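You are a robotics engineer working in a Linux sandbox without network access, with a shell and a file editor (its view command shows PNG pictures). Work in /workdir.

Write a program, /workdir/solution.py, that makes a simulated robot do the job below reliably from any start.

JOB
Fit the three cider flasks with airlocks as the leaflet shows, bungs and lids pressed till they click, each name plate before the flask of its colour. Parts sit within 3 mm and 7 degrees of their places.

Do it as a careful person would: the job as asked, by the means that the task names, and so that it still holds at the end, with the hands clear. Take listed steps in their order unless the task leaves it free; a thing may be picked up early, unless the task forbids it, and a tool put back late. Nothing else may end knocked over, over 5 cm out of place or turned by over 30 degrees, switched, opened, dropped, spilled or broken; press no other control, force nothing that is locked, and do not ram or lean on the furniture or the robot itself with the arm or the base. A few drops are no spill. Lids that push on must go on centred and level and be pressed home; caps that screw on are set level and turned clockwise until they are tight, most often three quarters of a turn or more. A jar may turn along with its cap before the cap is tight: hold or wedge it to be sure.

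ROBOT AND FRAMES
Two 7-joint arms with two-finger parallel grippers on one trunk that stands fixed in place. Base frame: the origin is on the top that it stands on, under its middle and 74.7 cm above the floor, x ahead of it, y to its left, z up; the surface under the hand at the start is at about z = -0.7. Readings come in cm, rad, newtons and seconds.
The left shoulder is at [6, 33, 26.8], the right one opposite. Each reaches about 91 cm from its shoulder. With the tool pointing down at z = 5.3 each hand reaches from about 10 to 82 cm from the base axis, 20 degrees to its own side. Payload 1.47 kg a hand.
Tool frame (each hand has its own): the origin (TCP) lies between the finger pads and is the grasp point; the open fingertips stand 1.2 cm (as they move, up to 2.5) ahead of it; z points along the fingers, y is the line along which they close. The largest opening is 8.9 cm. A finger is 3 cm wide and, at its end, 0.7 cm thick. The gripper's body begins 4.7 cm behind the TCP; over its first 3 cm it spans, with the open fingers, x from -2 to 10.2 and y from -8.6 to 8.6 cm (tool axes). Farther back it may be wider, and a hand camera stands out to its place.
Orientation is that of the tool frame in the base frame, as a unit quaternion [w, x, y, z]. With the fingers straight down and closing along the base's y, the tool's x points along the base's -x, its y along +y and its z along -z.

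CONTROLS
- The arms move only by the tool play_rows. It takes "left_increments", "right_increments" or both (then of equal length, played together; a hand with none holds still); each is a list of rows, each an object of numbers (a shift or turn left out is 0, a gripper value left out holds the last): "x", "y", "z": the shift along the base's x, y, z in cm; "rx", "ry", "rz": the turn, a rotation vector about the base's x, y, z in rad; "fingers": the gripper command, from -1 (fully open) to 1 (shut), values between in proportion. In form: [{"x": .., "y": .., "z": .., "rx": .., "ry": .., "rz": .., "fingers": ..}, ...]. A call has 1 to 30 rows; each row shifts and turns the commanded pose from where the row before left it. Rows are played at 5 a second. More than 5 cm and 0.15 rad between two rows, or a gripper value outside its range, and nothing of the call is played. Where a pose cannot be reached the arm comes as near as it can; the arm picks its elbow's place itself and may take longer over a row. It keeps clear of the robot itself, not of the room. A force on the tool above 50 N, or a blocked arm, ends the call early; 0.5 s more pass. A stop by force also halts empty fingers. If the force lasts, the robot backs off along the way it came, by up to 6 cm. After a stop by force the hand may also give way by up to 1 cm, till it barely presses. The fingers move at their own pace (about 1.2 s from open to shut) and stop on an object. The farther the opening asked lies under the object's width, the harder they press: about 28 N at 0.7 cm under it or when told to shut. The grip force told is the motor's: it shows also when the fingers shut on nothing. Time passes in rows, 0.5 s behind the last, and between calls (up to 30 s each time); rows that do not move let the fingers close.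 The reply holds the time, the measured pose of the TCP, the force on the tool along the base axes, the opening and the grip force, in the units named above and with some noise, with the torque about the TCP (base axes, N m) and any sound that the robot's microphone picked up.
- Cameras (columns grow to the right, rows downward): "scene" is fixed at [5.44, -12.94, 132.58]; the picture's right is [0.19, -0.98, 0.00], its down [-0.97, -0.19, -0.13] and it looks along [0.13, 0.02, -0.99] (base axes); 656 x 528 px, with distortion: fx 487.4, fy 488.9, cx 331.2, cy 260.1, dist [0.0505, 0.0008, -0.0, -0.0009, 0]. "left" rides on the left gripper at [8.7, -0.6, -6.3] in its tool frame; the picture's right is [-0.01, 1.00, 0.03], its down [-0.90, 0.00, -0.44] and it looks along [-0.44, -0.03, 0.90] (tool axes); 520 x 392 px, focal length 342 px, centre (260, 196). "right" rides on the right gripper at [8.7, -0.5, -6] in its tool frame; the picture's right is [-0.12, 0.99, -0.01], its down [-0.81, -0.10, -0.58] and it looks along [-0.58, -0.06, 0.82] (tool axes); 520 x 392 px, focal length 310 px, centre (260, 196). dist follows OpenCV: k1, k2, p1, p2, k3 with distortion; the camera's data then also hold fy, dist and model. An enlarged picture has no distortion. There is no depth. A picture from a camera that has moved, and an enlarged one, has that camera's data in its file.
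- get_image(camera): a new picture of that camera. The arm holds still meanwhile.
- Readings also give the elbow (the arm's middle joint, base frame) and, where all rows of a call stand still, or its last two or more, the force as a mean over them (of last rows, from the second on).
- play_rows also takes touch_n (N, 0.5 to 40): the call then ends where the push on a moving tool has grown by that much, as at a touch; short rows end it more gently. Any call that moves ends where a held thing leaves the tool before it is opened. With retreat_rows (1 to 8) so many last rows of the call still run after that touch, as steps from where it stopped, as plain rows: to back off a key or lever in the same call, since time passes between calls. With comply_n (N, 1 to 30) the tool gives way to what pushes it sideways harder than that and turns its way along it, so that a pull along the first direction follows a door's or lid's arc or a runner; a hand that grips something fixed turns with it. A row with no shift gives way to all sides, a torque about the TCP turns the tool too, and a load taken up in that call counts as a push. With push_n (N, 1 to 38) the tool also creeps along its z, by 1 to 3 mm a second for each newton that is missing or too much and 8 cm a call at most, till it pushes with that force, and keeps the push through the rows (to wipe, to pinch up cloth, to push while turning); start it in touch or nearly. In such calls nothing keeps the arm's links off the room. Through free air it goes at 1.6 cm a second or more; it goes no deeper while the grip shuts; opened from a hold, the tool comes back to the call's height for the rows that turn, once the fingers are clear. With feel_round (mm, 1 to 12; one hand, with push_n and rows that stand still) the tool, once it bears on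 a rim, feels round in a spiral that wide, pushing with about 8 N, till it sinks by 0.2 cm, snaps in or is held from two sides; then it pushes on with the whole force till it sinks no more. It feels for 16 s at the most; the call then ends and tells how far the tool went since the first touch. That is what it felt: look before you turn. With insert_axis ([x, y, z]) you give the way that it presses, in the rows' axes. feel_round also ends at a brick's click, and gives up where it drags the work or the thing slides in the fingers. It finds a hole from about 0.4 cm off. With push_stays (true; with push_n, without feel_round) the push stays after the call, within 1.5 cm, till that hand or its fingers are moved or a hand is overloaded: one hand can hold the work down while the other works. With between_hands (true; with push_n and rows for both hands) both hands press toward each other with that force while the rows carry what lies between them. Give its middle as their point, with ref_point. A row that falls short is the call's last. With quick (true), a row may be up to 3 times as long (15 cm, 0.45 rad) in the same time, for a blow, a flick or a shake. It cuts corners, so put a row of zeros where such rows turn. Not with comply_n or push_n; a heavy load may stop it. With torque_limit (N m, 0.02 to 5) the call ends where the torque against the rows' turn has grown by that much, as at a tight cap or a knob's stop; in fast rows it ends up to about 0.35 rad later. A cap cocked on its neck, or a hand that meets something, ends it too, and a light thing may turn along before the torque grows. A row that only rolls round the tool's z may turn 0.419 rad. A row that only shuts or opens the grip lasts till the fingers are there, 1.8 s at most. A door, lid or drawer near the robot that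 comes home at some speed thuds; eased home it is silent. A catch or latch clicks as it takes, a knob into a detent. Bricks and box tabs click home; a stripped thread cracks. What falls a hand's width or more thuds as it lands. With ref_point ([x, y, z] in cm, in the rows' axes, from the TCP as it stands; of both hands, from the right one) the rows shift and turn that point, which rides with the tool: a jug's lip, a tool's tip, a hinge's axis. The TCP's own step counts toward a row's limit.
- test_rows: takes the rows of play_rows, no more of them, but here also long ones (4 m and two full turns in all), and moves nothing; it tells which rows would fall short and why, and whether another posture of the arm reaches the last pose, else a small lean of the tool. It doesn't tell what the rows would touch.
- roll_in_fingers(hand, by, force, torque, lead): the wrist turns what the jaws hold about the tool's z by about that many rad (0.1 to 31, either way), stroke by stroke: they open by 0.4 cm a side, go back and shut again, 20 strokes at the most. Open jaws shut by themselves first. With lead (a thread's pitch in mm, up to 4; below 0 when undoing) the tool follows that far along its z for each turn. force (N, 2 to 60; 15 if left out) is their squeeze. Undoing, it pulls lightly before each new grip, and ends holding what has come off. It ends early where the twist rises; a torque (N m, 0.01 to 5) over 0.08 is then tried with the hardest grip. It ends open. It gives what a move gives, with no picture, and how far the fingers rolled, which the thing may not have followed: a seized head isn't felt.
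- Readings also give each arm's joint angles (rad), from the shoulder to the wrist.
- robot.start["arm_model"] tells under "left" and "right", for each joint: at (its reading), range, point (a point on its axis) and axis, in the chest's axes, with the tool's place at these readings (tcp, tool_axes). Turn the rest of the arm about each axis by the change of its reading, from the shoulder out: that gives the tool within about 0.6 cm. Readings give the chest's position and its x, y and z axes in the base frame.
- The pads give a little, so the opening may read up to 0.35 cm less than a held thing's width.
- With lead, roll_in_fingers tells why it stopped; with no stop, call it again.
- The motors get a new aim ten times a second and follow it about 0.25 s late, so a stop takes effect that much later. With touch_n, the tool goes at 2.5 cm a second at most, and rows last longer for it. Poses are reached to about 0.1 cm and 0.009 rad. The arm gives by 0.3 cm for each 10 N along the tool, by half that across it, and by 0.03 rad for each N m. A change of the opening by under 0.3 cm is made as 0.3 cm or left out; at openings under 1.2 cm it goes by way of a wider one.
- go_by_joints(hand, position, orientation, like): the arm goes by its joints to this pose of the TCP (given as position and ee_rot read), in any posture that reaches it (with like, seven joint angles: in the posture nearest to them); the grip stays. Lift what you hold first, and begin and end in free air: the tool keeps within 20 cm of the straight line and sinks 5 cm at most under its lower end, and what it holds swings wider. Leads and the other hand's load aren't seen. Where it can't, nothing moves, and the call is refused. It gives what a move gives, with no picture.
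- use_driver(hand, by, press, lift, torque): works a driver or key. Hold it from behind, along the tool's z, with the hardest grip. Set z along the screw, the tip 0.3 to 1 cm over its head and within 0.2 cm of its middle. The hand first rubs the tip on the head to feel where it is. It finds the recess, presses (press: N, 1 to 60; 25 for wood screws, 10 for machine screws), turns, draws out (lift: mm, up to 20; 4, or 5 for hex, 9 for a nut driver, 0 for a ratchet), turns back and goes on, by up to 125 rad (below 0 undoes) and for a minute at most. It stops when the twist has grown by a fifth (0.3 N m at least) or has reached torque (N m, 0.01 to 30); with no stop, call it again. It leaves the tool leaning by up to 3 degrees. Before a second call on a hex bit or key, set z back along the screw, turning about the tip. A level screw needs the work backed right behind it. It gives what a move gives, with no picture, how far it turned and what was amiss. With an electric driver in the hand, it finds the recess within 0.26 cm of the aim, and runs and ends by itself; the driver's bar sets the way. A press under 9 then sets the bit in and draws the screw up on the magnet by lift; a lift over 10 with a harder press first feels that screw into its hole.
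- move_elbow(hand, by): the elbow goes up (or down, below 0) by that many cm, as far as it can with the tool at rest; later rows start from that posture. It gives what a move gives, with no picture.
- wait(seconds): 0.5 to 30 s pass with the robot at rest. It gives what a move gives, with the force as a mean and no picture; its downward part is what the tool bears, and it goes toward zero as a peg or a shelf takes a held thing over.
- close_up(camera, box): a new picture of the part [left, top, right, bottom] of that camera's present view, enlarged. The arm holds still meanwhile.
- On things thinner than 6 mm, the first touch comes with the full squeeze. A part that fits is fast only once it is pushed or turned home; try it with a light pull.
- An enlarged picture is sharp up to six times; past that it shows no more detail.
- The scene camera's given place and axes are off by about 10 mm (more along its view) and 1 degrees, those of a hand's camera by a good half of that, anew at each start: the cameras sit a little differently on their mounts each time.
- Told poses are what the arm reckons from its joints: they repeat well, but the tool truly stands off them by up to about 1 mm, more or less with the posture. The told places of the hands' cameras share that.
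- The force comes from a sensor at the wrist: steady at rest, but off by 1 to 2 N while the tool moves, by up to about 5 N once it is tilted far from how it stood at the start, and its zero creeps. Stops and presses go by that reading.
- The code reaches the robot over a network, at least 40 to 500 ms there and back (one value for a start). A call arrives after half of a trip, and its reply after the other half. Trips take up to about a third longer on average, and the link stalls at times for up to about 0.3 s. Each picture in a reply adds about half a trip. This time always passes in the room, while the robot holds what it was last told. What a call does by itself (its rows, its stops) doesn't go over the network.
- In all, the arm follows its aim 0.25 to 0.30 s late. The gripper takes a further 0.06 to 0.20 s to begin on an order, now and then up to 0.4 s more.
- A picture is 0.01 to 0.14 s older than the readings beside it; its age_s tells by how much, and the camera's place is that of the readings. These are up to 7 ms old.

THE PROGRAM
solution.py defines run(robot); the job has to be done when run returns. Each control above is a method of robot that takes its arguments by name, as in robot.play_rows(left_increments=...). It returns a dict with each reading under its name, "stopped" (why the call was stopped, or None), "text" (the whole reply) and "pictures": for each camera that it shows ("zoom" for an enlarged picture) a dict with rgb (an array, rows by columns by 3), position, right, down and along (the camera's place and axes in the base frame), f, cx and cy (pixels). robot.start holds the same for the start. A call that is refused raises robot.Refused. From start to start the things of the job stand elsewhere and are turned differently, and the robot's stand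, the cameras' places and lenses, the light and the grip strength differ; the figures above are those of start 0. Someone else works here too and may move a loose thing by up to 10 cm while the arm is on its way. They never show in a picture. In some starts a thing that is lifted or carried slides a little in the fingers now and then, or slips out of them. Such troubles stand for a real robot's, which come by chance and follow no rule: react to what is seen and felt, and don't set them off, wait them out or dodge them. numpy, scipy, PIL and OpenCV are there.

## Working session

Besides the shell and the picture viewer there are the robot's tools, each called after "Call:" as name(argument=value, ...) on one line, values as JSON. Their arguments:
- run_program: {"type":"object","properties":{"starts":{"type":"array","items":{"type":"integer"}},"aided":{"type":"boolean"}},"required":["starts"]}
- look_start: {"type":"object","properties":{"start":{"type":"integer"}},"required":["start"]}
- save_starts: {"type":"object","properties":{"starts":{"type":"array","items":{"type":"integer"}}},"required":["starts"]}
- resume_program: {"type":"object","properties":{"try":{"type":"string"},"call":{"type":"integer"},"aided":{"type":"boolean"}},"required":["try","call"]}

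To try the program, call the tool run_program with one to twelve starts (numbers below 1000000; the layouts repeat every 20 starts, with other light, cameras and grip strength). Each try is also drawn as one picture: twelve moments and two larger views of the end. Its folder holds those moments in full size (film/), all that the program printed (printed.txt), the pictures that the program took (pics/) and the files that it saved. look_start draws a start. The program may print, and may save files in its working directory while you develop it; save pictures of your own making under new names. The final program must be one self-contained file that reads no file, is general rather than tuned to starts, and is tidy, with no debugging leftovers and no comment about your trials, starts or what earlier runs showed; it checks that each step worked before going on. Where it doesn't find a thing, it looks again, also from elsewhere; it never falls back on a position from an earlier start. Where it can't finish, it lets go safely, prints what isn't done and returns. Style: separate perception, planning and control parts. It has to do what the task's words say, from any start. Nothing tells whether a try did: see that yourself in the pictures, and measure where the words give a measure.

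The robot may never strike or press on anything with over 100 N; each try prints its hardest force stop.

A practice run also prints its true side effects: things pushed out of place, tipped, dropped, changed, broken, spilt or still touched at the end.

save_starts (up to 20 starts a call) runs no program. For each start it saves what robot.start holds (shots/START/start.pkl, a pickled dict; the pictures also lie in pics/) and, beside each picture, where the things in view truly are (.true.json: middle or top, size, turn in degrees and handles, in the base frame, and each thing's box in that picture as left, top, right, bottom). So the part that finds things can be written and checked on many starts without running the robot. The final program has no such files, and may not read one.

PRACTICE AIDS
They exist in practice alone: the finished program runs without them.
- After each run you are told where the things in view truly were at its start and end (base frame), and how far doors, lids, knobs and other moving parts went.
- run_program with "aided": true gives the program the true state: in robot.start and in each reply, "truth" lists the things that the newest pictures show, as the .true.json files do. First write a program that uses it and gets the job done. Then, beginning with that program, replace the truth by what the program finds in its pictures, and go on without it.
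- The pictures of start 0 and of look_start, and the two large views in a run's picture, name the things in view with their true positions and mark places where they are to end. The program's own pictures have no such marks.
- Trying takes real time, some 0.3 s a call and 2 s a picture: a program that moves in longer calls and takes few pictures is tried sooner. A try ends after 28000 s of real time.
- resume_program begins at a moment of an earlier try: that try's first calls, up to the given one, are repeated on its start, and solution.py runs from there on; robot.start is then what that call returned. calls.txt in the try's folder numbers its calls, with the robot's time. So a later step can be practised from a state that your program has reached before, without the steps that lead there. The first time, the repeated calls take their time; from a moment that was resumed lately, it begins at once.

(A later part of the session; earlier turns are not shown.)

```bash
cd /workdir; wc -l src/*; cat src/10_models.py
```

```text
    98 src/00_head.py
   303 src/10_models.py
   205 src/15_robot.py
   266 src/20_perception.py
   194 src/25_finding.py
   270 src/27_parts.py
   116 src/28_near.py
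   502 src/30_planning.py
   642 src/40_control.py
  2596 total
# ======================================================================================
# Models: the things of the job, at their nominal size
# ======================================================================================


def line(start, end, spacing=1.0):
    """Samples of a straight edge, each a point and a tangent."""
    start, end = np.asarray(start, float), np.asarray(end, float)
    count = int(np.clip(round(length(end - start) / spacing), 1, 24))
    points = start + (np.arange(count)[:, None] + 0.5) / count * (end - start)
    return np.hstack([points, np.tile(unit(end - start), (count, 1))])


def circle(diameter, z, x=0.0, y=0.0, spacing=0.4):
    angles = full_circle(int(np.clip(round(np.pi * diameter / spacing), 8, 36)))
    points = level_direction(angles) * diameter / 2 + (x, y, z)
    return np.hstack([points, level_direction(angles + np.pi / 2)])


def rectangle(xs, ys, z, spacing=1.0):
    corners = [(xs[i], ys[j], z) for i, j in ((0, 0), (1, 0), (1, 1), (0, 1), (0, 0))]
    return np.vstack([line(a, b, spacing) for a, b in zip(corners, corners[1:])])


def carried_edges(pose, edges):
    return np.hstack([carried(pose, edges[:, :3]), edges[:, 3:] @ pose[:3, :3].T])


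def covered_aside(body, eye, edges, gaps):
    """For each gap and edge, whether the eye sees the body at that distance on both sides of the edge."""
    rays = edges[:, :3] - eye
    aside = np.multiply.outer(np.outer(gaps, (-1, 1)), unit(np.cross(edges[:, 3:], rays)))
    probes = eye + 5 * (rays + aside).reshape(-1, 3)
    return body.hides(eye, probes, 0.0).reshape(len(gaps), 2, -1).all(axis=1)


@dataclass(eq=False)
class Solid:
    """A box, or a drum along its own z; its outline is sampled if it has a spacing."""

    frame: np.ndarray
    half: np.ndarray
    is_round: bool
    spacing: float

    @cached_property
    def inward(self):
        return inverse(self.frame)

    @cached_property
    def corners(self):
        if self.is_round:
            ring = level_direction(full_circle(16))
            signs = np.vstack([ring - Z, ring + Z])
        else:
            signs = np.array(list(itertools.product((-1, 1), repeat=3)))
        return carried(self.frame, signs * self.half)

    @cached_property
    def core(self):
        """Points all through a box, or along the axis of a drum."""
        grid = np.mgrid[-1:1:5j, -1:1:5j, -1:1:5j].reshape(3, -1).T * (Z if self.is_round else 1)
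        return carried(self.frame, np.unique(grid, axis=0) * self.half)

    @cached_property
    def creases(self):
        x, y, z = self.half
        if self.is_round:
            return [circle(2 * x, level, spacing=self.spacing) for level in (-z, z)]
        faces = [rectangle((-x, x), (-y, y), level, self.spacing) for level in (-z, z)]
        return faces + [line((a, b, -z), (a, b, z), self.spacing) for a in (-x, x) for b in (-y, y)]

    def outline(self, eye):
        """The creases, and for a drum the two flanks, that bound the solid as an eye sees it."""
        edges = list(self.creases)
        if self.is_round:
            x, y, _ = carried(self.inward, eye)
            radius, _, z = self.half
            aside = np.arccos(radius / max(np.hypot(x, y), radius))
            for foot in radius * level_direction(np.arctan2(y, x) + np.array([-aside, aside])):
                edges.append(line(foot - z * Z, foot + z * Z, self.spacing))
        edges = carried_edges(self.frame, np.vstack(edges))
        return edges[~covered_aside(self, eye, edges, [0.005])[0]]

    def distance(self, points):
        local = carried(self.inward, points)
        beyond = np.abs(local) - self.half
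        if self.is_round:
            beyond = beyond[:, 1:]
            beyond[:, 0] = length(local[:, :2]) - self.half[0]
        return length(np.maximum(beyond, 0)) + np.minimum(beyond.max(axis=1), 0)

    def hides(self, eye, points, grown):
        """Whether the solid, grown by a margin, lies between an eye and each point."""
        eye = carried(self.inward, eye)
        rays = carried(self.inward, points) - eye + 1e-9
        half = self.half + grown
        first, second = (-half - eye) / rays, (half - eye) / rays
        enter, leave = np.minimum(first, second), np.maximum(first, second)
        if self.is_round:
            square = length(rays[:, :2]) ** 2
            nearest = -(rays[:, :2] @ eye[:2]) / square
            chord = nearest ** 2 - (eye[:2] @ eye[:2] - half[0] ** 2) / square
            chord = np.sign(chord) * np.sqrt(np.abs(chord))
            enter[:, 0], leave[:, 0] = nearest - chord, nearest + chord
        return np.maximum(enter.max(axis=1), 0) < np.minimum(leave.min(axis=1), 1)


def box(xs, ys, zs, spacing=0.0, frame=np.eye(4)):
    limits = np.array([xs, ys, zs], float)
    return Solid(frame @ shifted(limits.mean(axis=1)), np.ptp(limits, axis=1) / 2, False, spacing)


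def drum(diameter, zs, x=0.0, y=0.0, spacing=0.0):
    half = np.array([diameter, diameter, zs[1] - zs[0]]) / 2
    return Solid(shifted((x, y, np.mean(zs))), half, True, spacing)


def around(middle, size):
    return middle - size / 2, middle + size / 2


@dataclass(eq=False)
class Shape:
    """A union of solids with marks, which are further edges on its surface."""

    name: str
    solids: list
    marks: list = field(default_factory=list)

    @cached_property
    def corners(self):
        return np.vstack([solid.corners for solid in self.solids])

    @cached_property
    def middle(self):
        return (self.corners.min(axis=0) + self.corners.max(axis=0)) / 2

    @cached_property
    def radius(self):
        return length(self.corners - self.middle).max()

    def carried(self, frame):
        """The shape moved, or stretched, by a matrix."""
        return Shape(self.name, [replace(solid, frame=frame @ solid.frame) for solid in self.solids],
                     [carried_edges(frame, mark) for mark in self.marks])

    def hides(self, eye, points, grown):
        return np.any([solid.hides(eye, points, grown) for solid in self.solids], axis=0)

    def edges(self, eye, gap):
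        """The outlines and marks that an eye sees, but for those that run less than a gap inside the silhouette."""
        edges = np.vstack([solid.outline(eye) for solid in self.solids if solid.spacing] + self.marks)
        edges = edges[~self.hides(eye, edges[:, :3], -0.01)]
        inside, well_inside = covered_aside(self, eye, edges, [0.005, gap])
        return edges[~inside | well_inside]


@dataclass(eq=False)
class Thing:
    """A shape at a pose and a size."""

    shape: Shape
    pose: np.ndarray
    scale: float = 1.0

    @property
    def middle(self):
        return self.to_world(self.shape.middle)

    @property
    def radius(self):
        return self.shape.radius * self.scale

    @property
    def corners(self):
        return self.to_world(self.shape.corners)

    def to_world(self, points):
        return carried(self.pose, np.multiply(points, self.scale))

    def to_local(self, points):
        return (points - self.pose[:3, 3]) @ self.pose[:3, :3] / self.scale

    def distance(self, points):
        local = self.to_local(points)
        return self.scale * np.min([solid.distance(local) for solid in self.shape.solids], axis=0)

    def hides(self, eye, points, grown=0.0):
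        return self.shape.hides(self.to_local(eye), self.to_local(points), grown)

    def edges(self, eye, gap=0.3):
        edges = self.shape.edges(self.to_local(eye), gap)
        return self.to_world(edges[:, :3]), edges[:, 3:] @ self.pose[:3, :3].T


# The rack's origin is on the table under its middle; y points to its back.
FLASK_XS = (-12.5, 0.0, 12.5)
FLASK_Y = 2.85
FLASK_WIDTH = 10.2
SLOT_Y = -6.98
BOARD_TOP = 1.6
YOKE_TOP = 15.1
NECK_TOP = 17.7
LABEL_HEIGHT = 5.0

RACK = Shape(
    "rack",
    [box(around(0, 40.0), around(0, 17.5), (0, BOARD_TOP), 1.2),
     box(around(0, 40.0), around(FLASK_Y, 6.0), (14.25, YOKE_TOP), 1.0)]
    + [drum(1.3, (BOARD_TOP, 15.6), x, FLASK_Y) for x in (-19.0, 19.0)]
    + [drum(width, zs, x, FLASK_Y) for x in FLASK_XS for width, zs in (
        (FLASK_WIDTH, (BOARD_TOP, 10.0)), (9.2, (10.0, 11.5)), (7.2, (11.5, 13.0)), (4.3, (13.0, NECK_TOP)))]
    + [box(around(x, 2.3), around(y, 2.3), (0, 0.3)) for x in (-21.15, 21.15) for y in (-2.75, 4.15)],
    [rectangle(around(x, 4.9), around(SLOT_Y, 0.9), BOARD_TOP, 0.4) for x in FLASK_XS]
    + [circle(4.3, NECK_TOP, x, FLASK_Y, 1.0) for x in FLASK_XS])

BLOCK_SLOTS = (-7.8, 0.0, 7.8)
BLOCK_FLOOR = 0.6
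BLOCK = Shape("slotted block", [box(around(0, 21.88), around(0, 5.2), (0, 1.62), 1.0)])
REST = Shape("airlock rest", [box(around(0, 18.87), around(0, 5.63), (0, 2.8), 1.0)],
             [circle(1.2, 2.8, x) for x in (-6.6, 0.0, 6.6)])
LEAFLET = Shape("leaflet", [box(around(0, 43.0), (0, 0.2), (0, 31.1), 2.0, turned(X, -0.507)),
                            box(around(0, 40.0), (8.0, 19.7), (0, 13.0)),
                            box(around(0, 40.0), (14.0, 17.0), (0, 24.0))])

# The rack is screwed to a bench that stands against a wall; both have their origin under the rack's middle.
BENCH = Shape("bench", [box(around(0, 140.0), (-38.2, 49.8), (-0.1, 0), 3.0)])
WALL = Shape("wall", [box(around(0, 600), (48.8, 150), (-100, 200))])


@dataclass
class Grip:
    """A place where the fingers can hold a part."""

    width: float
    low: float  # how near to the part's foot the fingers reach
    cost: float = 0.0
    spin: float = 0.0  # from the part's y to the line along which they close
    aside: float = 0.0  # how far they stop short of its middle


@dataclass(eq=False, kw_only=True)
class Kind(Shape):
    """A kind of part. Its origin is in the middle of its foot."""

    tint: tuple  # redness, yellowness and brightness against the table, as logarithms of ratios
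    tint_spread: tuple
    seat: tuple  # y and z of its place in the rack
    depth: float  # how far it goes into, or over, what takes it
    grips: list
    squeeze: float  # how far the fingers are told to close beyond its width
    press: float  # the force with which it is pressed home
    tilts: tuple  # at which it can lie once it has fallen over, in degrees; it is laid down at the first
    is_round: bool = True
    clicks: bool = False
    let_go: float = 0.0  # how far above its place the fingers leave it

    @cached_property
    def height(self):
        """The height of its broad part."""
        return self.corners[length(self.corners[:, :2]) > 1, 2].max()


PLATES = [Kind(f"{colour} name plate",
               [box(around(0, 4.81), around(0, 0.83), (0.27, 4.6), 0.3),
                box(around(0, 4.47), around(0, 0.5), (0, 0.27), 0.3)],
               tint=tint, tint_spread=(0.17, 0.2, 0.6), seat=(SLOT_Y, 0.5), depth=1.1,
               grips=[Grip(0.8, 2.4), Grip(0.8, 2.4, 0.15, aside=1.4), Grip(4.81, 2.9, 0.2, spin=np.pi / 2)],
               squeeze=1.2, press=8, tilts=(90,), is_round=False)
          for colour, tint in (("red", (0.9, 0.17, -0.3)), ("yellow", (0.18, 0.95, 0.0)),
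                               ("green", (-0.38, 0.48, -0.3)))]
NAME_HEIGHT = 2.85  # a plate bears its name on both faces
BUNG = Kind("bung",
            [drum(4.1, (1.46, 2.9), spacing=0.35), drum(3.82, (2.9, 3.03), spacing=0.35),
             drum(2.93, (0.55, 1.46), spacing=0.35), drum(2.7, (0, 0.55), spacing=0.35)],
            [circle(1.42, 3.03), circle(1.42, 0.0), circle(3.82, 3.03, spacing=0.7)],
            tint=(0.73, 0.5, -0.2), tint_spread=(0.17, 0.2, 0.6),
            seat=(FLASK_Y, 16.26), depth=1.45, grips=[Grip(4.05, 1.85)],
            squeeze=1.5, press=40, tilts=(90, 65, 180), clicks=True)
CUP = Kind("cup",
           [drum(4.2, (2.86, 7.42), spacing=0.35), drum(0.92, (0, 2.86), spacing=0.35), drum(1.0, (7.42, 7.84))],
           [circle(3.69, 7.42), circle(0.67, 7.84)],
           tint=(0.01, 0.06, -0.3), tint_spread=(0.07, 0.09, 1.1),
           seat=(FLASK_Y, 16.66), depth=2.6, grips=[Grip(4.15, 4.3), Grip(4.15, 5.8, 0.6)],
           squeeze=0.8, press=12, tilts=(90, 164))
BELL = Kind("bell", [drum(2.485, (0, 3.39), spacing=0.25), drum(2.18, (3.39, 3.6))],
            [circle(1.9, 0.0), circle(2.18, 3.6, spacing=0.2)],
            tint=(-0.38, -0.43, -0.3), tint_spread=(0.17, 0.2, 0.6),
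            seat=(FLASK_Y, 21.16), depth=3.3, grips=[Grip(2.47, 2.5), Grip(2.47, 3.15, 0.25)],
            squeeze=0.7, press=0, tilts=(90, 180), let_go=0.7)
# A lid is let go before it bears on the cup: a held one jolts the cup, and the bell in it then slides aside.
LID = Kind("lid",
           [drum(4.84, (0, 1.24), spacing=0.4), drum(3.97, (1.24, 2.34), spacing=0.4), drum(3.67, (2.34, 2.49))],
           [circle(4.4, 0.0), circle(3.67, 2.49)],
           tint=(0.07, 0.08, -1.1), tint_spread=(0.09, 0.11, 0.4),
           seat=(FLASK_Y, 23.28), depth=0.8, grips=[Grip(4.3, 1.4), Grip(4.9, 0.3, 0.5)],
           squeeze=1.5, press=40, tilts=(107, 180), clicks=True, let_go=0.7)
AIRLOCK = [BUNG, CUP, BELL, LID]
KINDS = PLATES + AIRLOCK
FURNITURE = [LEAFLET, BLOCK, REST]
```

```bash
cd /workdir; cat src/30_planning.py
```

```text
# ======================================================================================
# Planning: free space and the ways through it
# ======================================================================================

CRUISE_LEVEL = 31.0  # over the table; nothing on it is taller, and all long moves stay above it
CRUISE_SLACK = 0.3  # how far from their limits the joints stay in long moves
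WORK_SLACK = 0.12
LOOK_BACK = 9.5  # how far the hand stands off to see past its fingers
HAND_MARGIN = 0.25
LINK_MARGIN = 1.5
SELF_MARGIN = 2.5  # the robot stops an arm that comes nearer to itself
FAR = 5.0  # clearances are not told apart beyond this


def gaps(spheres, others):
    """The least distance between two sets of spheres, for each of many pairs of sets."""
    here, there = spheres[..., :3], others[..., :3]
    squares = (length(here) ** 2)[..., None] + (length(there) ** 2)[..., None, :]
    apart = np.sqrt(np.maximum(squares - 2 * here @ np.swapaxes(there, -1, -2), 0))
    return (apart - spheres[..., 3:] - others[..., None, :, 3]).min(axis=(-1, -2))


def lookout(arm, heading, pitch):
    """A high, compact posture, turned inward by heading, its camera tipped outward by pitch."""
    shoulder, elbow = -0.1, 1.0
    wrist = np.pi - shoulder - elbow - np.radians(pitch) + np.arcsin(arm.mount[0, 2])
    return np.array([np.radians(heading), shoulder, 0, elbow, 0, wrist, 0])


@dataclass(eq=False)
class Visit:
    """A way down from cruise level: by a pose to look from, and one straight above the goal."""

    arm: Arm
    entry_posture: np.ndarray
    entry: np.ndarray
    look: np.ndarray
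    above: np.ndarray
    goal: np.ndarray
    cost: float

    def moved(self, motion):
        return replace(self, look=motion @ self.look, above=motion @ self.above, goal=motion @ self.goal)


class Space:
    """The room that one arm has, with its fingers at one or more openings and perhaps a load."""

    def __init__(self, world, arm, other_arm, openings, load=None, ignore=()):
        self.arm, self.table, self.things = arm, world.table, world.things(but=ignore)
        self.hand = np.vstack([hand_spheres(opening, arm.mount) for opening in np.atleast_1d(openings)])
        self.load = np.pad(load.corners, ((0, 0), (0, 1))) if load else np.empty((0, 4))
        self.load = self.load[::1 + len(self.load) // 30]
        self.robot = np.vstack([MAST - (0, 0, 0, SELF_MARGIN - LINK_MARGIN), other_arm])
        self.things += [Thing(ARM_GUARD, thing.pose) for thing in self.things if thing.shape is ARM_FOOT]
        self.chance = np.random.default_rng(0)

    def from_things(self, spheres):
        centres, radii = spheres[..., :3].reshape(-1, 3), spheres[..., 3].ravel()
        clear = np.full(len(centres), FAR)
        for thing in self.things:
            near = np.flatnonzero(length(centres - thing.middle) < thing.radius + radii + FAR)
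            if len(near):
                clear[near] = np.minimum(clear[near], thing.distance(centres[near]) - radii[near])
        return clear.reshape(spheres.shape[:-1]).min(axis=-1, initial=FAR)

    def height(self, spheres):
        return (spheres[..., 2] - spheres[..., 3]).min(axis=-1) - self.table

    def hand_room(self, tools):
        """The clearance that the hand has to spare at each tool pose."""
        hand = carried_spheres(tools, self.hand)
        return np.minimum(self.from_things(hand) - HAND_MARGIN, FAR * self.height(hand))

    def laden_hand(self, tools):
        return carried_spheres(tools, np.vstack([self.hand, self.load]))

    def laden_room(self, tools):
        return self.from_things(self.laden_hand(tools)) - HAND_MARGIN

    def arm_room(self, postures):
        """The clearance that the links have to spare, and the whole arm from the robot itself."""
        links, hand = self.arm.link_spheres(postures), self.laden_hand(self.arm.tool_at(postures))
        joints = np.concatenate([[joint] * len(row) for joint, row in LINKS])
        moving = links[:, joints > 0]
        own = np.min([gaps(hand, links[:, joints < 5]), gaps(links[:, joints > 3], links[:, joints < 2]),
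                      gaps(hand, self.robot), gaps(moving, self.robot)], axis=0)
        return np.minimum(own - SELF_MARGIN, np.minimum(self.from_things(moving), self.height(moving)) - LINK_MARGIN)

    def cruise_room(self, postures):
        """As arm_room, for a hand and forearm that also have to stay above the cruise level."""
        forearm = self.arm.link_spheres(postures)[:, -11:]
        outer = np.concatenate([self.laden_hand(self.arm.tool_at(postures)), forearm], axis=1)
        return np.min([self.arm_room(postures) - 1.0, self.from_things(outer) - LINK_MARGIN,
                       self.height(outer) - CRUISE_LEVEL], axis=0)

    def effort(self, postures, start):
        """How awkward each posture is, and how far from a start."""
        travel = np.abs(postures - start) @ (0.25, 0.15, 0.25, 0.1, 0.2, 0.1, 0.08)
        twist = 0.3 * np.abs(postures[:, [2, 4]]).sum(axis=1) + 3 * ramp(postures[:, 1], -0.7, -1.4)
        strain = ramp(self.arm.slack(postures), 0.7, 0.0) + 2 * ramp(postures[:, 3], 1.0, 0.4)
        failures = sum(ramp(length(postures - bad), 0.9, 0.3) for bad in self.arm.shunned + self.arm.unreached)
        return travel + twist + strain + 4 * failures

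    def stand_offs(self, tools, distance):
        """For each tool pose, one farther back along the fingers, swerving if need be, and the room on the way."""
        backs, room = tools.copy(), np.full(len(tools), -FAR)
        for swerve in (0, 0.3 * Y, -0.3 * Y, 0.4 * X, -0.4 * X):
            tight = np.flatnonzero(room < 0.5)
            if len(tight):
                ends = tools[tight] @ shifted(distance * (swerve - Z))
                gained = self.laden_room(np.linspace(tools[tight], ends, 6)[1:]).min(axis=0)
                better = gained > room[tight] + 0.1
                backs[tight[better]], room[tight[better]] = ends[better], gained[better]
        return backs, room

    def visit(self, tools, lift, start):
        """The easiest visit to any of some tool poses, or None."""
        tools = tools[self.hand_room(tools) > 0]
        if not len(tools):
            return None
        aboves = shifted(lift * Z) @ tools
        looks, room = self.stand_offs(aboves, LOOK_BACK - lift)
        room = np.minimum(room, self.hand_room(np.linspace(tools, aboves, 3)).min(axis=0))
        free = np.flatnonzero(room > 0)
        postures, index = self.arm.solve(tools[free], swivels=16)
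        index = free[index]
        costs = self.effort(postures, start) + ramp(room, 1.0, 0.0)[index]
        order = np.argsort(costs)[:150]
        order = order[(self.arm.slack(postures[order]) > WORK_SLACK) & (self.arm_room(postures[order]) > 0)]
        for _ in range(min(len(order), 6)):
            best, which = order[0], index[order[0]]
            way_out = self.way_out(postures[best], tools[which], aboves[which], looks[which])
            if way_out:
                entry, posture = way_out
                cost = (costs[best] + self.effort(posture[None], start)[0]) / 2
                return Visit(self.arm, posture, entry, looks[which], aboves[which], tools[which], cost)
            order = order[length(postures[order] - postures[best]) > 0.5]
            if not len(order):
                break
        return None

    def followed(self, posture, poses):
        """The posture at the end of a row of tool poses, if the arm has room all along it."""
        postures = self.arm.follow(posture, poses)
        if postures is None or self.arm.slack(postures).min() < WORK_SLACK or self.arm_room(postures).min() < 0:
            return None
        return postures[-1] if np.abs(np.diff([posture, *postures], axis=0)).max() < 0.4 else None

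    def way_out(self, posture, goal, above, look):
        """A tool pose at cruise level that straight moves lead to from a goal, and the posture there."""
        posture = self.followed(posture, straight_line(goal, above, 3.0) + straight_line(above, look, 3.0))
        if posture is None:
            return None
        outward = unit((look[:3, 3] - self.arm.shoulder) * (1, 1, 0))
        rise = max(CRUISE_LEVEL + 1.0 - self.height(self.laden_hand(look)), 0.0)
        for out, aside in ((0, 0), (-10, 0), (12, 0), (-20, 0), (22, 0), (8, 20), (8, -20), (-8, 28), (-8, -28)):
            entry = shifted(out * outward + aside * np.cross(Z, outward) + rise * Z) @ look
            poses = np.array(straight_line(look, entry, 3.0))
            if self.laden_room(poses).min() > HAND_MARGIN:
                end = self.followed(posture, poses)
                if end is not None and self.cruises(end[None])[0]:
                    return entry, end
        return None

    def at_ease(self, postures):
        """Whether each posture keeps well away from the joints' limits and from a stretched elbow."""
        return (self.arm.slack(postures) > CRUISE_SLACK) & (postures[..., 1] > -1.1) & (postures[..., 3] > 0.75)

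    def cruises(self, postures):
        """Whether each posture is fit to begin or end a long move."""
        untried = np.all([length(postures - bad) > 0.3 for bad in self.arm.unreached], axis=0)
        return untried & self.at_ease(postures) & (self.cruise_room(postures) > 0)

    def viewpoints(self, target, direction, distance, upward=np.zeros(3)):
        """Postures at cruise level, best first, from which the camera sees a target.

        They are near the wanted direction and distance, with the picture's top towards upward.
        """
        dome = [np.cos(lean) * Z + np.sin(lean) * level_direction(full_circle(10)) for lean in (0.2, 0.5, 0.8)]
        rays = np.vstack([unit(direction + 1e-3), *dome])
        eyes = target + distance * np.vstack([rays, 1.25 * rays])
        blocked = np.any([thing.hides(target, eyes) & (thing.distance(target[None]) > 1) for thing in self.things], 0)
        x, y, z = unit(target - eyes).T
        aimed = shifted(eyes) @ turned(Z, np.arctan2(y, x)) @ turned(Y, np.arccos(z))
        cameras = (aimed[:, None] @ turned(Z, full_circle(12))).reshape(-1, 4, 4)
        tools = cameras @ inverse(self.arm.mount)
        astray = 5 * length(rays - rays[0])
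        costs = np.repeat(np.concatenate([astray, astray + 0.6]) + 3 * blocked, 12)
        costs += cameras[:, :3, 1] @ upward + 2 * ramp(tools[:, 2, 2], -0.7, 0.0)
        costs += 10 * (self.height(self.laden_hand(tools)) < CRUISE_LEVEL)
        postures, index = self.arm.solve(tools, swivels=8)
        postures = postures[np.argsort(costs[index] + self.effort(postures, self.arm.posture))[:400]]
        postures = postures[self.cruises(postures)]
        eyes = (self.arm.tool_at(postures) @ self.arm.mount)[:, :3, 3]
        sights = np.insert(np.linspace(eyes, target, 12, axis=1)[:, 3:], 3, 4.0, axis=2)
        hidden = np.minimum(gaps(sights, self.arm.link_spheres(postures)), gaps(sights, self.robot)) < 0
        return postures[np.argsort(hidden, kind="stable")]

    def detours(self, start, goal, count=500):
        """Postures at cruise level by way of which a joint motion might go, the nearest first; new ones each time."""
        chance, tucked = self.chance, lookout(self.arm, 0, -15)
        tucked[[0, 6]] = (start + goal)[[0, 6]] / 2
        vias = chance.dirichlet((1, 1, 0.5), count) @ [start, goal, tucked]
        vias += np.linspace(0, 1.2, count)[:, None] * chance.normal(size=(count, 7))
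        vias = vias[self.cruises(vias)]
        return vias[np.argsort(length(vias - start) ** 2 + length(vias - goal) ** 2)]

    def routes(self, start, goal, trail=()):
        """Rows of postures from start to goal with free joint motions between them, the most direct first.

        The last ones begin by going back along the arm's trail; an empty hand can pass where it has come.
        """
        def is_free(here, there, leeway=0.0):
            sweep = np.linspace(here, there, 2 + int(np.abs(there - here).max() / 0.08))
            return self.cruise_room(sweep).min() >= needed - leeway

        needed = min(0.0, self.cruise_room(np.array([start, goal])).min() - 0.2)
        if is_free(start, goal):
            yield self.stops(start, goal)
        firsts, lasts = [], []
        for via in self.detours(start, goal):
            chains = []
            if is_free(start, via):
                firsts.append(via)
                chains = [[via, last] for last in lasts]
            if is_free(via, goal):
                lasts.append(via)
                chains = [[via] if first is via else [first, via] for first in firsts]
            for chain in sorted(chains, key=lambda chain: length(chain[-1] - chain[0]))[:4]:
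                if is_free(chain[0], chain[-1]):
                    yield [stop for leg in itertools.pairwise([start, *chain, goal]) for stop in self.stops(*leg)]
                    break
        for count, earlier in enumerate(trail):
            if is_free(start, earlier, FAR * (earlier is trail[-1] and not len(self.load))):
                yield from (self.stops(start, earlier) + route for route in self.routes(earlier, goal, trail[:count]))
                break

    def is_roundabout(self, start, goal):
        """Whether the way from one posture to another is much longer than the straight one, if there is any."""
        route = next(self.routes(start, goal), None)
        return not route or length(np.diff([start, *route], axis=0)).sum() > length(goal - start) + 1.0

    def stops(self, start, goal):
        """Cuts a joint motion into pieces in which the tool stays near the straight line."""
        shares = np.linspace(0, 1, 9)
        for count in range(1, 8):
            stops = np.linspace(start, goal, count + 1)
            track = self.arm.tool_at(np.linspace(stops[:-1], stops[1:], len(shares)))[..., :3, 3]
            chord = track[0] + shares[:, None, None] * (track[-1] - track[0])
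            sag = np.minimum(track[0], track[-1])[:, 2] - track[..., 2]
            if length(track - chord).max() < 14 and sag.max() < 3:
                break
        return list(stops[1:])


def parking(world, arm):
    """The lookout that is turned as far outward as the wall allows."""
    postures = np.array([lookout(arm, heading, -15) for heading in range(50, -81, -10)])
    room = Space(world, arm, MAST, FULL_OPENING).cruise_room(postures)
    best = np.argmax(np.minimum(room, 0))
    return postures[best + np.cumprod(room[best + 1:] > 0).sum()]


def working_space(world, arms, arm, openings, **details):
    """The room that an arm has while the other one is parked."""
    other = arms[arm is arms[0]]
    return Space(world, arm, other.spheres(other.parking), openings, **details)


# ======================================================================================
# Planning: grasps and transfers
# ======================================================================================

PICK_PLAY = 1.3  # how much wider than a part the fingers open to come down on it
PLACE_PLAY = 0.7  # and to leave it
LOWEST_GRIP = 0.3  # how near to the table they come


@dataclass(eq=False)
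class Grasp:
    """A tool pose in the frame of a part, and the part's width there."""

    pose: np.ndarray
    width: float
    cost: float


@dataclass(eq=False)
class Transfer:
    """How one arm takes a part to its seat or, if there is none, to another place on the bench."""

    part: Thing
    grasp: Grasp
    pick: Visit
    place: Visit
    seat: Thing = None

    @property
    def cost(self):
        return self.grasp.cost + self.pick.cost + self.place.cost


def fingertip_place(grip, scale, lean, reach):
    """Where in a part's xz plane the fingertips come, so that no corner of them is more than reach past its axis."""
    x, z = PAD_WIDTH * (2 * lean / np.pi - 0.5) - grip.aside, grip.low * scale
    if reach < FAR:
        x = min(x, reach - PAD_WIDTH * np.cos(lean))
        z = max(z + min(x, 0) * np.tan(lean), LOWEST_GRIP)
    return np.array([x, 0, z]) + PAD_WIDTH / 2 * np.array([np.cos(lean), 0, np.sin(lean)])


def grasps(part):
    """Ways to hold a part, the tool leaning about the line along which it closes; the easiest come first.

    They come from the part's top, unless it stands on that.
    """
    kind, found = part.shape, []
    frame, grips, reaches, widest = np.eye(4), kind.grips, [FAR], kind.solids[0].corners
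    if not is_upright(part):
        is_on_edge = not kind.is_round and abs(part.pose[2, 0]) > 0.8
        grips = [grip for grip in grips if (grip.width < 0.95 * np.ptp(widest[:, 0])) == is_on_edge]
        reaches = [widest[:, 0 if is_on_edge else 1].max() * part.scale - LOWEST_GRIP]
    if part.pose[2, 2] < -0.5:
        frame = shifted(kind.height * part.scale * Z) @ turned(X, np.pi)
        grips = [replace(grips[0], low=kind.height - widest[:, 2].max() + LOWEST_GRIP, cost=np.pi / 2)]
    elif 0.6 < reaches[0] < FAR:
        reaches.append(0.6)
    tilts = np.radians(np.linspace(-90, 90, 13 if kind.is_round else 25))
    for grip, tilt, reach in itertools.product(grips, tilts, reaches):
        lean, width = abs(tilt), grip.width * part.scale
        tip = fingertip_place(grip, part.scale, lean, reach) * (np.sign(tilt), 1, 1)
        pose = turned(Z, grip.spin) @ shifted(tip) @ turned(Y, np.pi - tilt) @ shifted(-fingertip(width) * Z)
        low_camera = max(tilt, 0) * (6 if width < EDGE_ON_WIDTH else 1.5)
        cost = 0.5 * lean + 1.2 * lean ** 2 + low_camera + grip.cost + (reach < reaches[0])
        found.append(Grasp(frame @ pose, width, cost))
    return sorted(found, key=lambda grasp: grasp.cost)


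def closings(part):
    """A part's widths, each with the frames about its widest solid whose y runs across it there, more or less level."""
    kind = part.shape
    frame = part.pose @ shifted(part.scale * kind.solids[0].frame[:3, 3])
    ends = part.pose @ shifted(part.scale * kind.middle) @ turned(X, [-np.pi / 2, np.pi / 2])
    spins = [full_circle(24)] if kind.is_round else [full_circle(2), full_circle(2) + np.pi / 2]
    for frames in [frame @ turned(Z, spin) for spin in spins] + [ends]:
        width = np.ptp(part.corners @ frames[0, :3, 1])
        frames = frames[np.abs(frames[:, 2, 1]) < 0.45]
        if len(frames) and width + PICK_PLAY < FULL_OPENING:
            yield width, frames


def pinches(part, bite):
    """A part's widths, each with many tool poses in which the pads reach over it by at least some bite."""
    core, floor = part.to_world(part.shape.solids[0].core), part.corners[:, 2].min() + LOWEST_GRIP
    offsets = [(x, 0, z) for x in (0, -0.6, 0.6, -1.2, 1.2, -2.6, 2.6) for z in (1.0, 0.4, -0.6, -1.5)]
    for width, frames in closings(part):
        tips = (frames[:, None, None] @ turned(Y, full_circle(24))[:, None] @ shifted(offsets)).reshape(-1, 4, 4)
        tips = tips[tips[:, 2, 2] < -0.2]
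        lowest = tips[:, 2, 3] - np.abs(tips[:, 2, :2]) @ (PAD_WIDTH / 2, (width + PICK_PLAY) / 2 + 0.7)
        tips = tips @ shifted(np.outer(np.maximum(floor - lowest, 0) / tips[:, 2, 2], Z))
        x, _, z = carried(inverse(tips), core).T
        tips = tips[np.minimum(PAD_WIDTH / 2 - np.abs(x), -z).max(axis=0) > bite]
        yield width, np.random.default_rng(0).permutation(tips)[:800] @ shifted(-fingertip(width) * Z)


def spun(part):
    """The poses that all put a part in the same place; in one of them its y is level."""
    if not part.shape.is_round:
        return part.pose @ turned(Z, full_circle(2))
    return part.pose @ turned(Z, np.arctan2(part.pose[2, 1], part.pose[2, 0]) + full_circle(24))


def nearest_spin(part, other):
    """Of the poses that put a part in the same place, the one nearest to the pose of another."""
    relative = inverse(part.pose) @ other.pose
    spin = np.arctan2(relative[1, 0] - relative[0, 1], relative[0, 0] + relative[1, 1])
    return part.pose @ turned(Z, spin if part.shape.is_round else np.pi * np.round(spin / np.pi))


def free_spots(world, arms):
    """Roomy places on the bench within easy reach, the best first."""
    spots = world.bench_grid(4.0).reshape(-1, 3)
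    room = np.min([thing.distance(spots) for thing in world.things()] + [length(spots) - 10], axis=0)
    reaches = np.array([length((spots - arm.shoulder)[:, :2]) for arm in arms])
    awkward = ramp(reaches, 60, 85) + ramp(reaches, 35, 15)
    costs = awkward.mean(axis=0) + 2 * awkward.min(axis=0)
    costs += 3 * ramp(room, 14, 4) + length(spots - world.rack.middle) / 60
    for _ in range(8):
        best = spots[np.argmin(costs + 100 * (room < 6))]
        costs[length(spots - best) < 12] = np.inf
        yield best


def bench_visits(world, arms, opening, height):
    """Visits that bring upright fingers to a height over free places on the bench."""
    upright = turned(Z, full_circle(12)) @ turned(Y, np.pi)
    for spot in free_spots(world, arms):
        tools = shifted(spot + (height + fingertip(opening)) * Z) @ upright
        for arm in sorted(arms, key=lambda arm: length(arm.shoulder - world.rack.middle)):
            if visit := working_space(world, arms, arm, opening).visit(tools, 1.0, arm.posture):
                yield visit


class Planner:
    """Plans how one part is moved."""

    def __init__(self, world, arms, part):
        self.world, self.arms, self.part = world, arms, part
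        self.holds = [(arm, grasp) for grasp in grasps(part) for arm in arms]
        self.pick_here = cache(lambda arm, grasp: self.pick(arm, grasp, spun(part)))

    def visit(self, arm, grasp, poses, play, lift, start):
        load, openings = replace(self.part, pose=inverse(grasp.pose)), (grasp.width, grasp.width + play)
        space = working_space(self.world, self.arms, arm, openings, load=load, ignore=[self.part])
        return space.visit(poses @ grasp.pose, lift, start)

    def pick(self, arm, grasp, poses):
        on_table = self.part.corners[:, 2].min() < self.world.table + 1 and self.part.shape.is_round
        return self.visit(arm, grasp, poses, PICK_PLAY, 0.8 + (0 if on_table else self.part.shape.depth), arm.posture)

    def place(self, arm, grasp, poses, start):
        return self.visit(arm, grasp, poses, PLACE_PLAY, self.part.shape.depth + 1.3, start)

    def transfer(self, poses):
        """The easiest way to take the part to any of some poses in one grasp, or None."""
        best = None
        for arm, grasp in self.holds:
            if best and grasp.cost + 1.0 > best.cost:
                break
            pick = self.pick_here(arm, grasp)
            place = pick and self.place(arm, grasp, poses, pick.entry_posture)
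            if place and (not best or grasp.cost + pick.cost + place.cost < best.cost):
                best = Transfer(self.part, grasp, pick, place)
        return best

    def to_seat(self, seat):
        transfer = self.transfer(shifted(seat.shape.let_go * Z) @ spun(seat))
        return transfer and replace(transfer, seat=seat)

    def seating_grasps(self, seat):
        """The easiest few arms and grasps with which the part could be put into a seat."""
        poses = shifted(seat.shape.let_go * Z) @ spun(seat)
        able = ((arm, grasp) for grasp in grasps(seat) for arm in self.arms
                if self.place(arm, grasp, poses, arm.posture))
        return list(itertools.islice(able, 3))

    def to_bench(self, attitude, onward):
        """A transfer that rests the part on the bench so that one of some arms and grasps can take it on, or None."""
        if not any(self.pick_here(arm, grasp) for arm, grasp in self.holds):
            return None
        rested = resting(self.part.shape, self.part.scale, attitude, 0.0)
        for spot in free_spots(self.world.without(self.part), self.arms):
            poses = shifted(spot) @ turned(Z, full_circle(12)) @ rested.pose
            handy = [spun(replace(rested, pose=pose))[::2] for pose in poses
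                     if any(self.pick(arm, grasp, pose[None]) for arm, grasp in onward)]
            if handy and (transfer := self.transfer(np.vstack(handy))):
                return transfer
        return None

    def towards(self, seat):
        """The first transfer on the part's way to a seat: it is stood up or, failing that, laid on its side."""
        kind, onward = seat.shape, self.seating_grasps(seat)
        lying = resting(kind, seat.scale, turned(Y if kind.is_round else -X, np.radians(kind.tilts[0])), 0.0)
        righting = [grasp for grasp in grasps(lying) if 0.4 < -grasp.pose[2, 2] < 0.8]
        return onward and (self.to_bench(np.eye(4), onward)
                           or self.to_bench(lying.pose, list(itertools.product(self.arms, righting))))

    def into_the_open(self):
        """A transfer that takes the part out of a tight place by whatever can be got hold of, or None."""
        part = self.part
        rested = resting(part.shape, part.scale, part.pose, 0.0)
        for bite, arm in itertools.product((0.9, 0.3), self.arms):
            for width, tools in pinches(part, bite):
                space = working_space(self.world, self.arms, arm, (width, width + PICK_PLAY), ignore=[part])
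                pick = space.visit(tools, 0.8, arm.posture)
                for spot in free_spots(self.world.without(part), self.arms) if pick else ():
                    grasp = Grasp(inverse(part.pose) @ pick.goal, width, 0.0)
                    poses = shifted(spot) @ turned(Z, full_circle(12)) @ rested.pose
                    if place := self.place(arm, grasp, poses, pick.entry_posture):
                        return Transfer(part, grasp, pick, place)
        return None


def next_transfer(world, arms, seat):
    """What to move next so as to fill a seat: a part for it, straight or by way of the bench, or a part in its way."""
    def plans():
        yield from (Planner(world, arms, part).to_seat(seat) for part in parts)
        yield from (Planner(world, arms, part).towards(seat) for part in parts)
        for part, other in itertools.product(parts, world.parts(*AIRLOCK)):
            if other is not part and length(other.middle - [part.middle, seat.middle]).min() < 15:
                unhindered = Planner(world.without(other), arms, part)
                if unhindered.to_seat(seat) or unhindered.towards(seat):
                    yield Planner(world, arms, other).to_bench(np.eye(4), [(arm, grasps(other)[0]) for arm in arms])
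        for planner in (Planner(world, arms, part) for part in parts):
            yield planner.seating_grasps(seat) and planner.into_the_open()

    parts = sorted(world.parts(seat.shape), key=lambda part: world.rack.to_local(part.middle)[0])
    parts = [part for part in parts if length(part.middle - seat.middle) < 4] or parts
    return next(filter(None, plans()), None)
```

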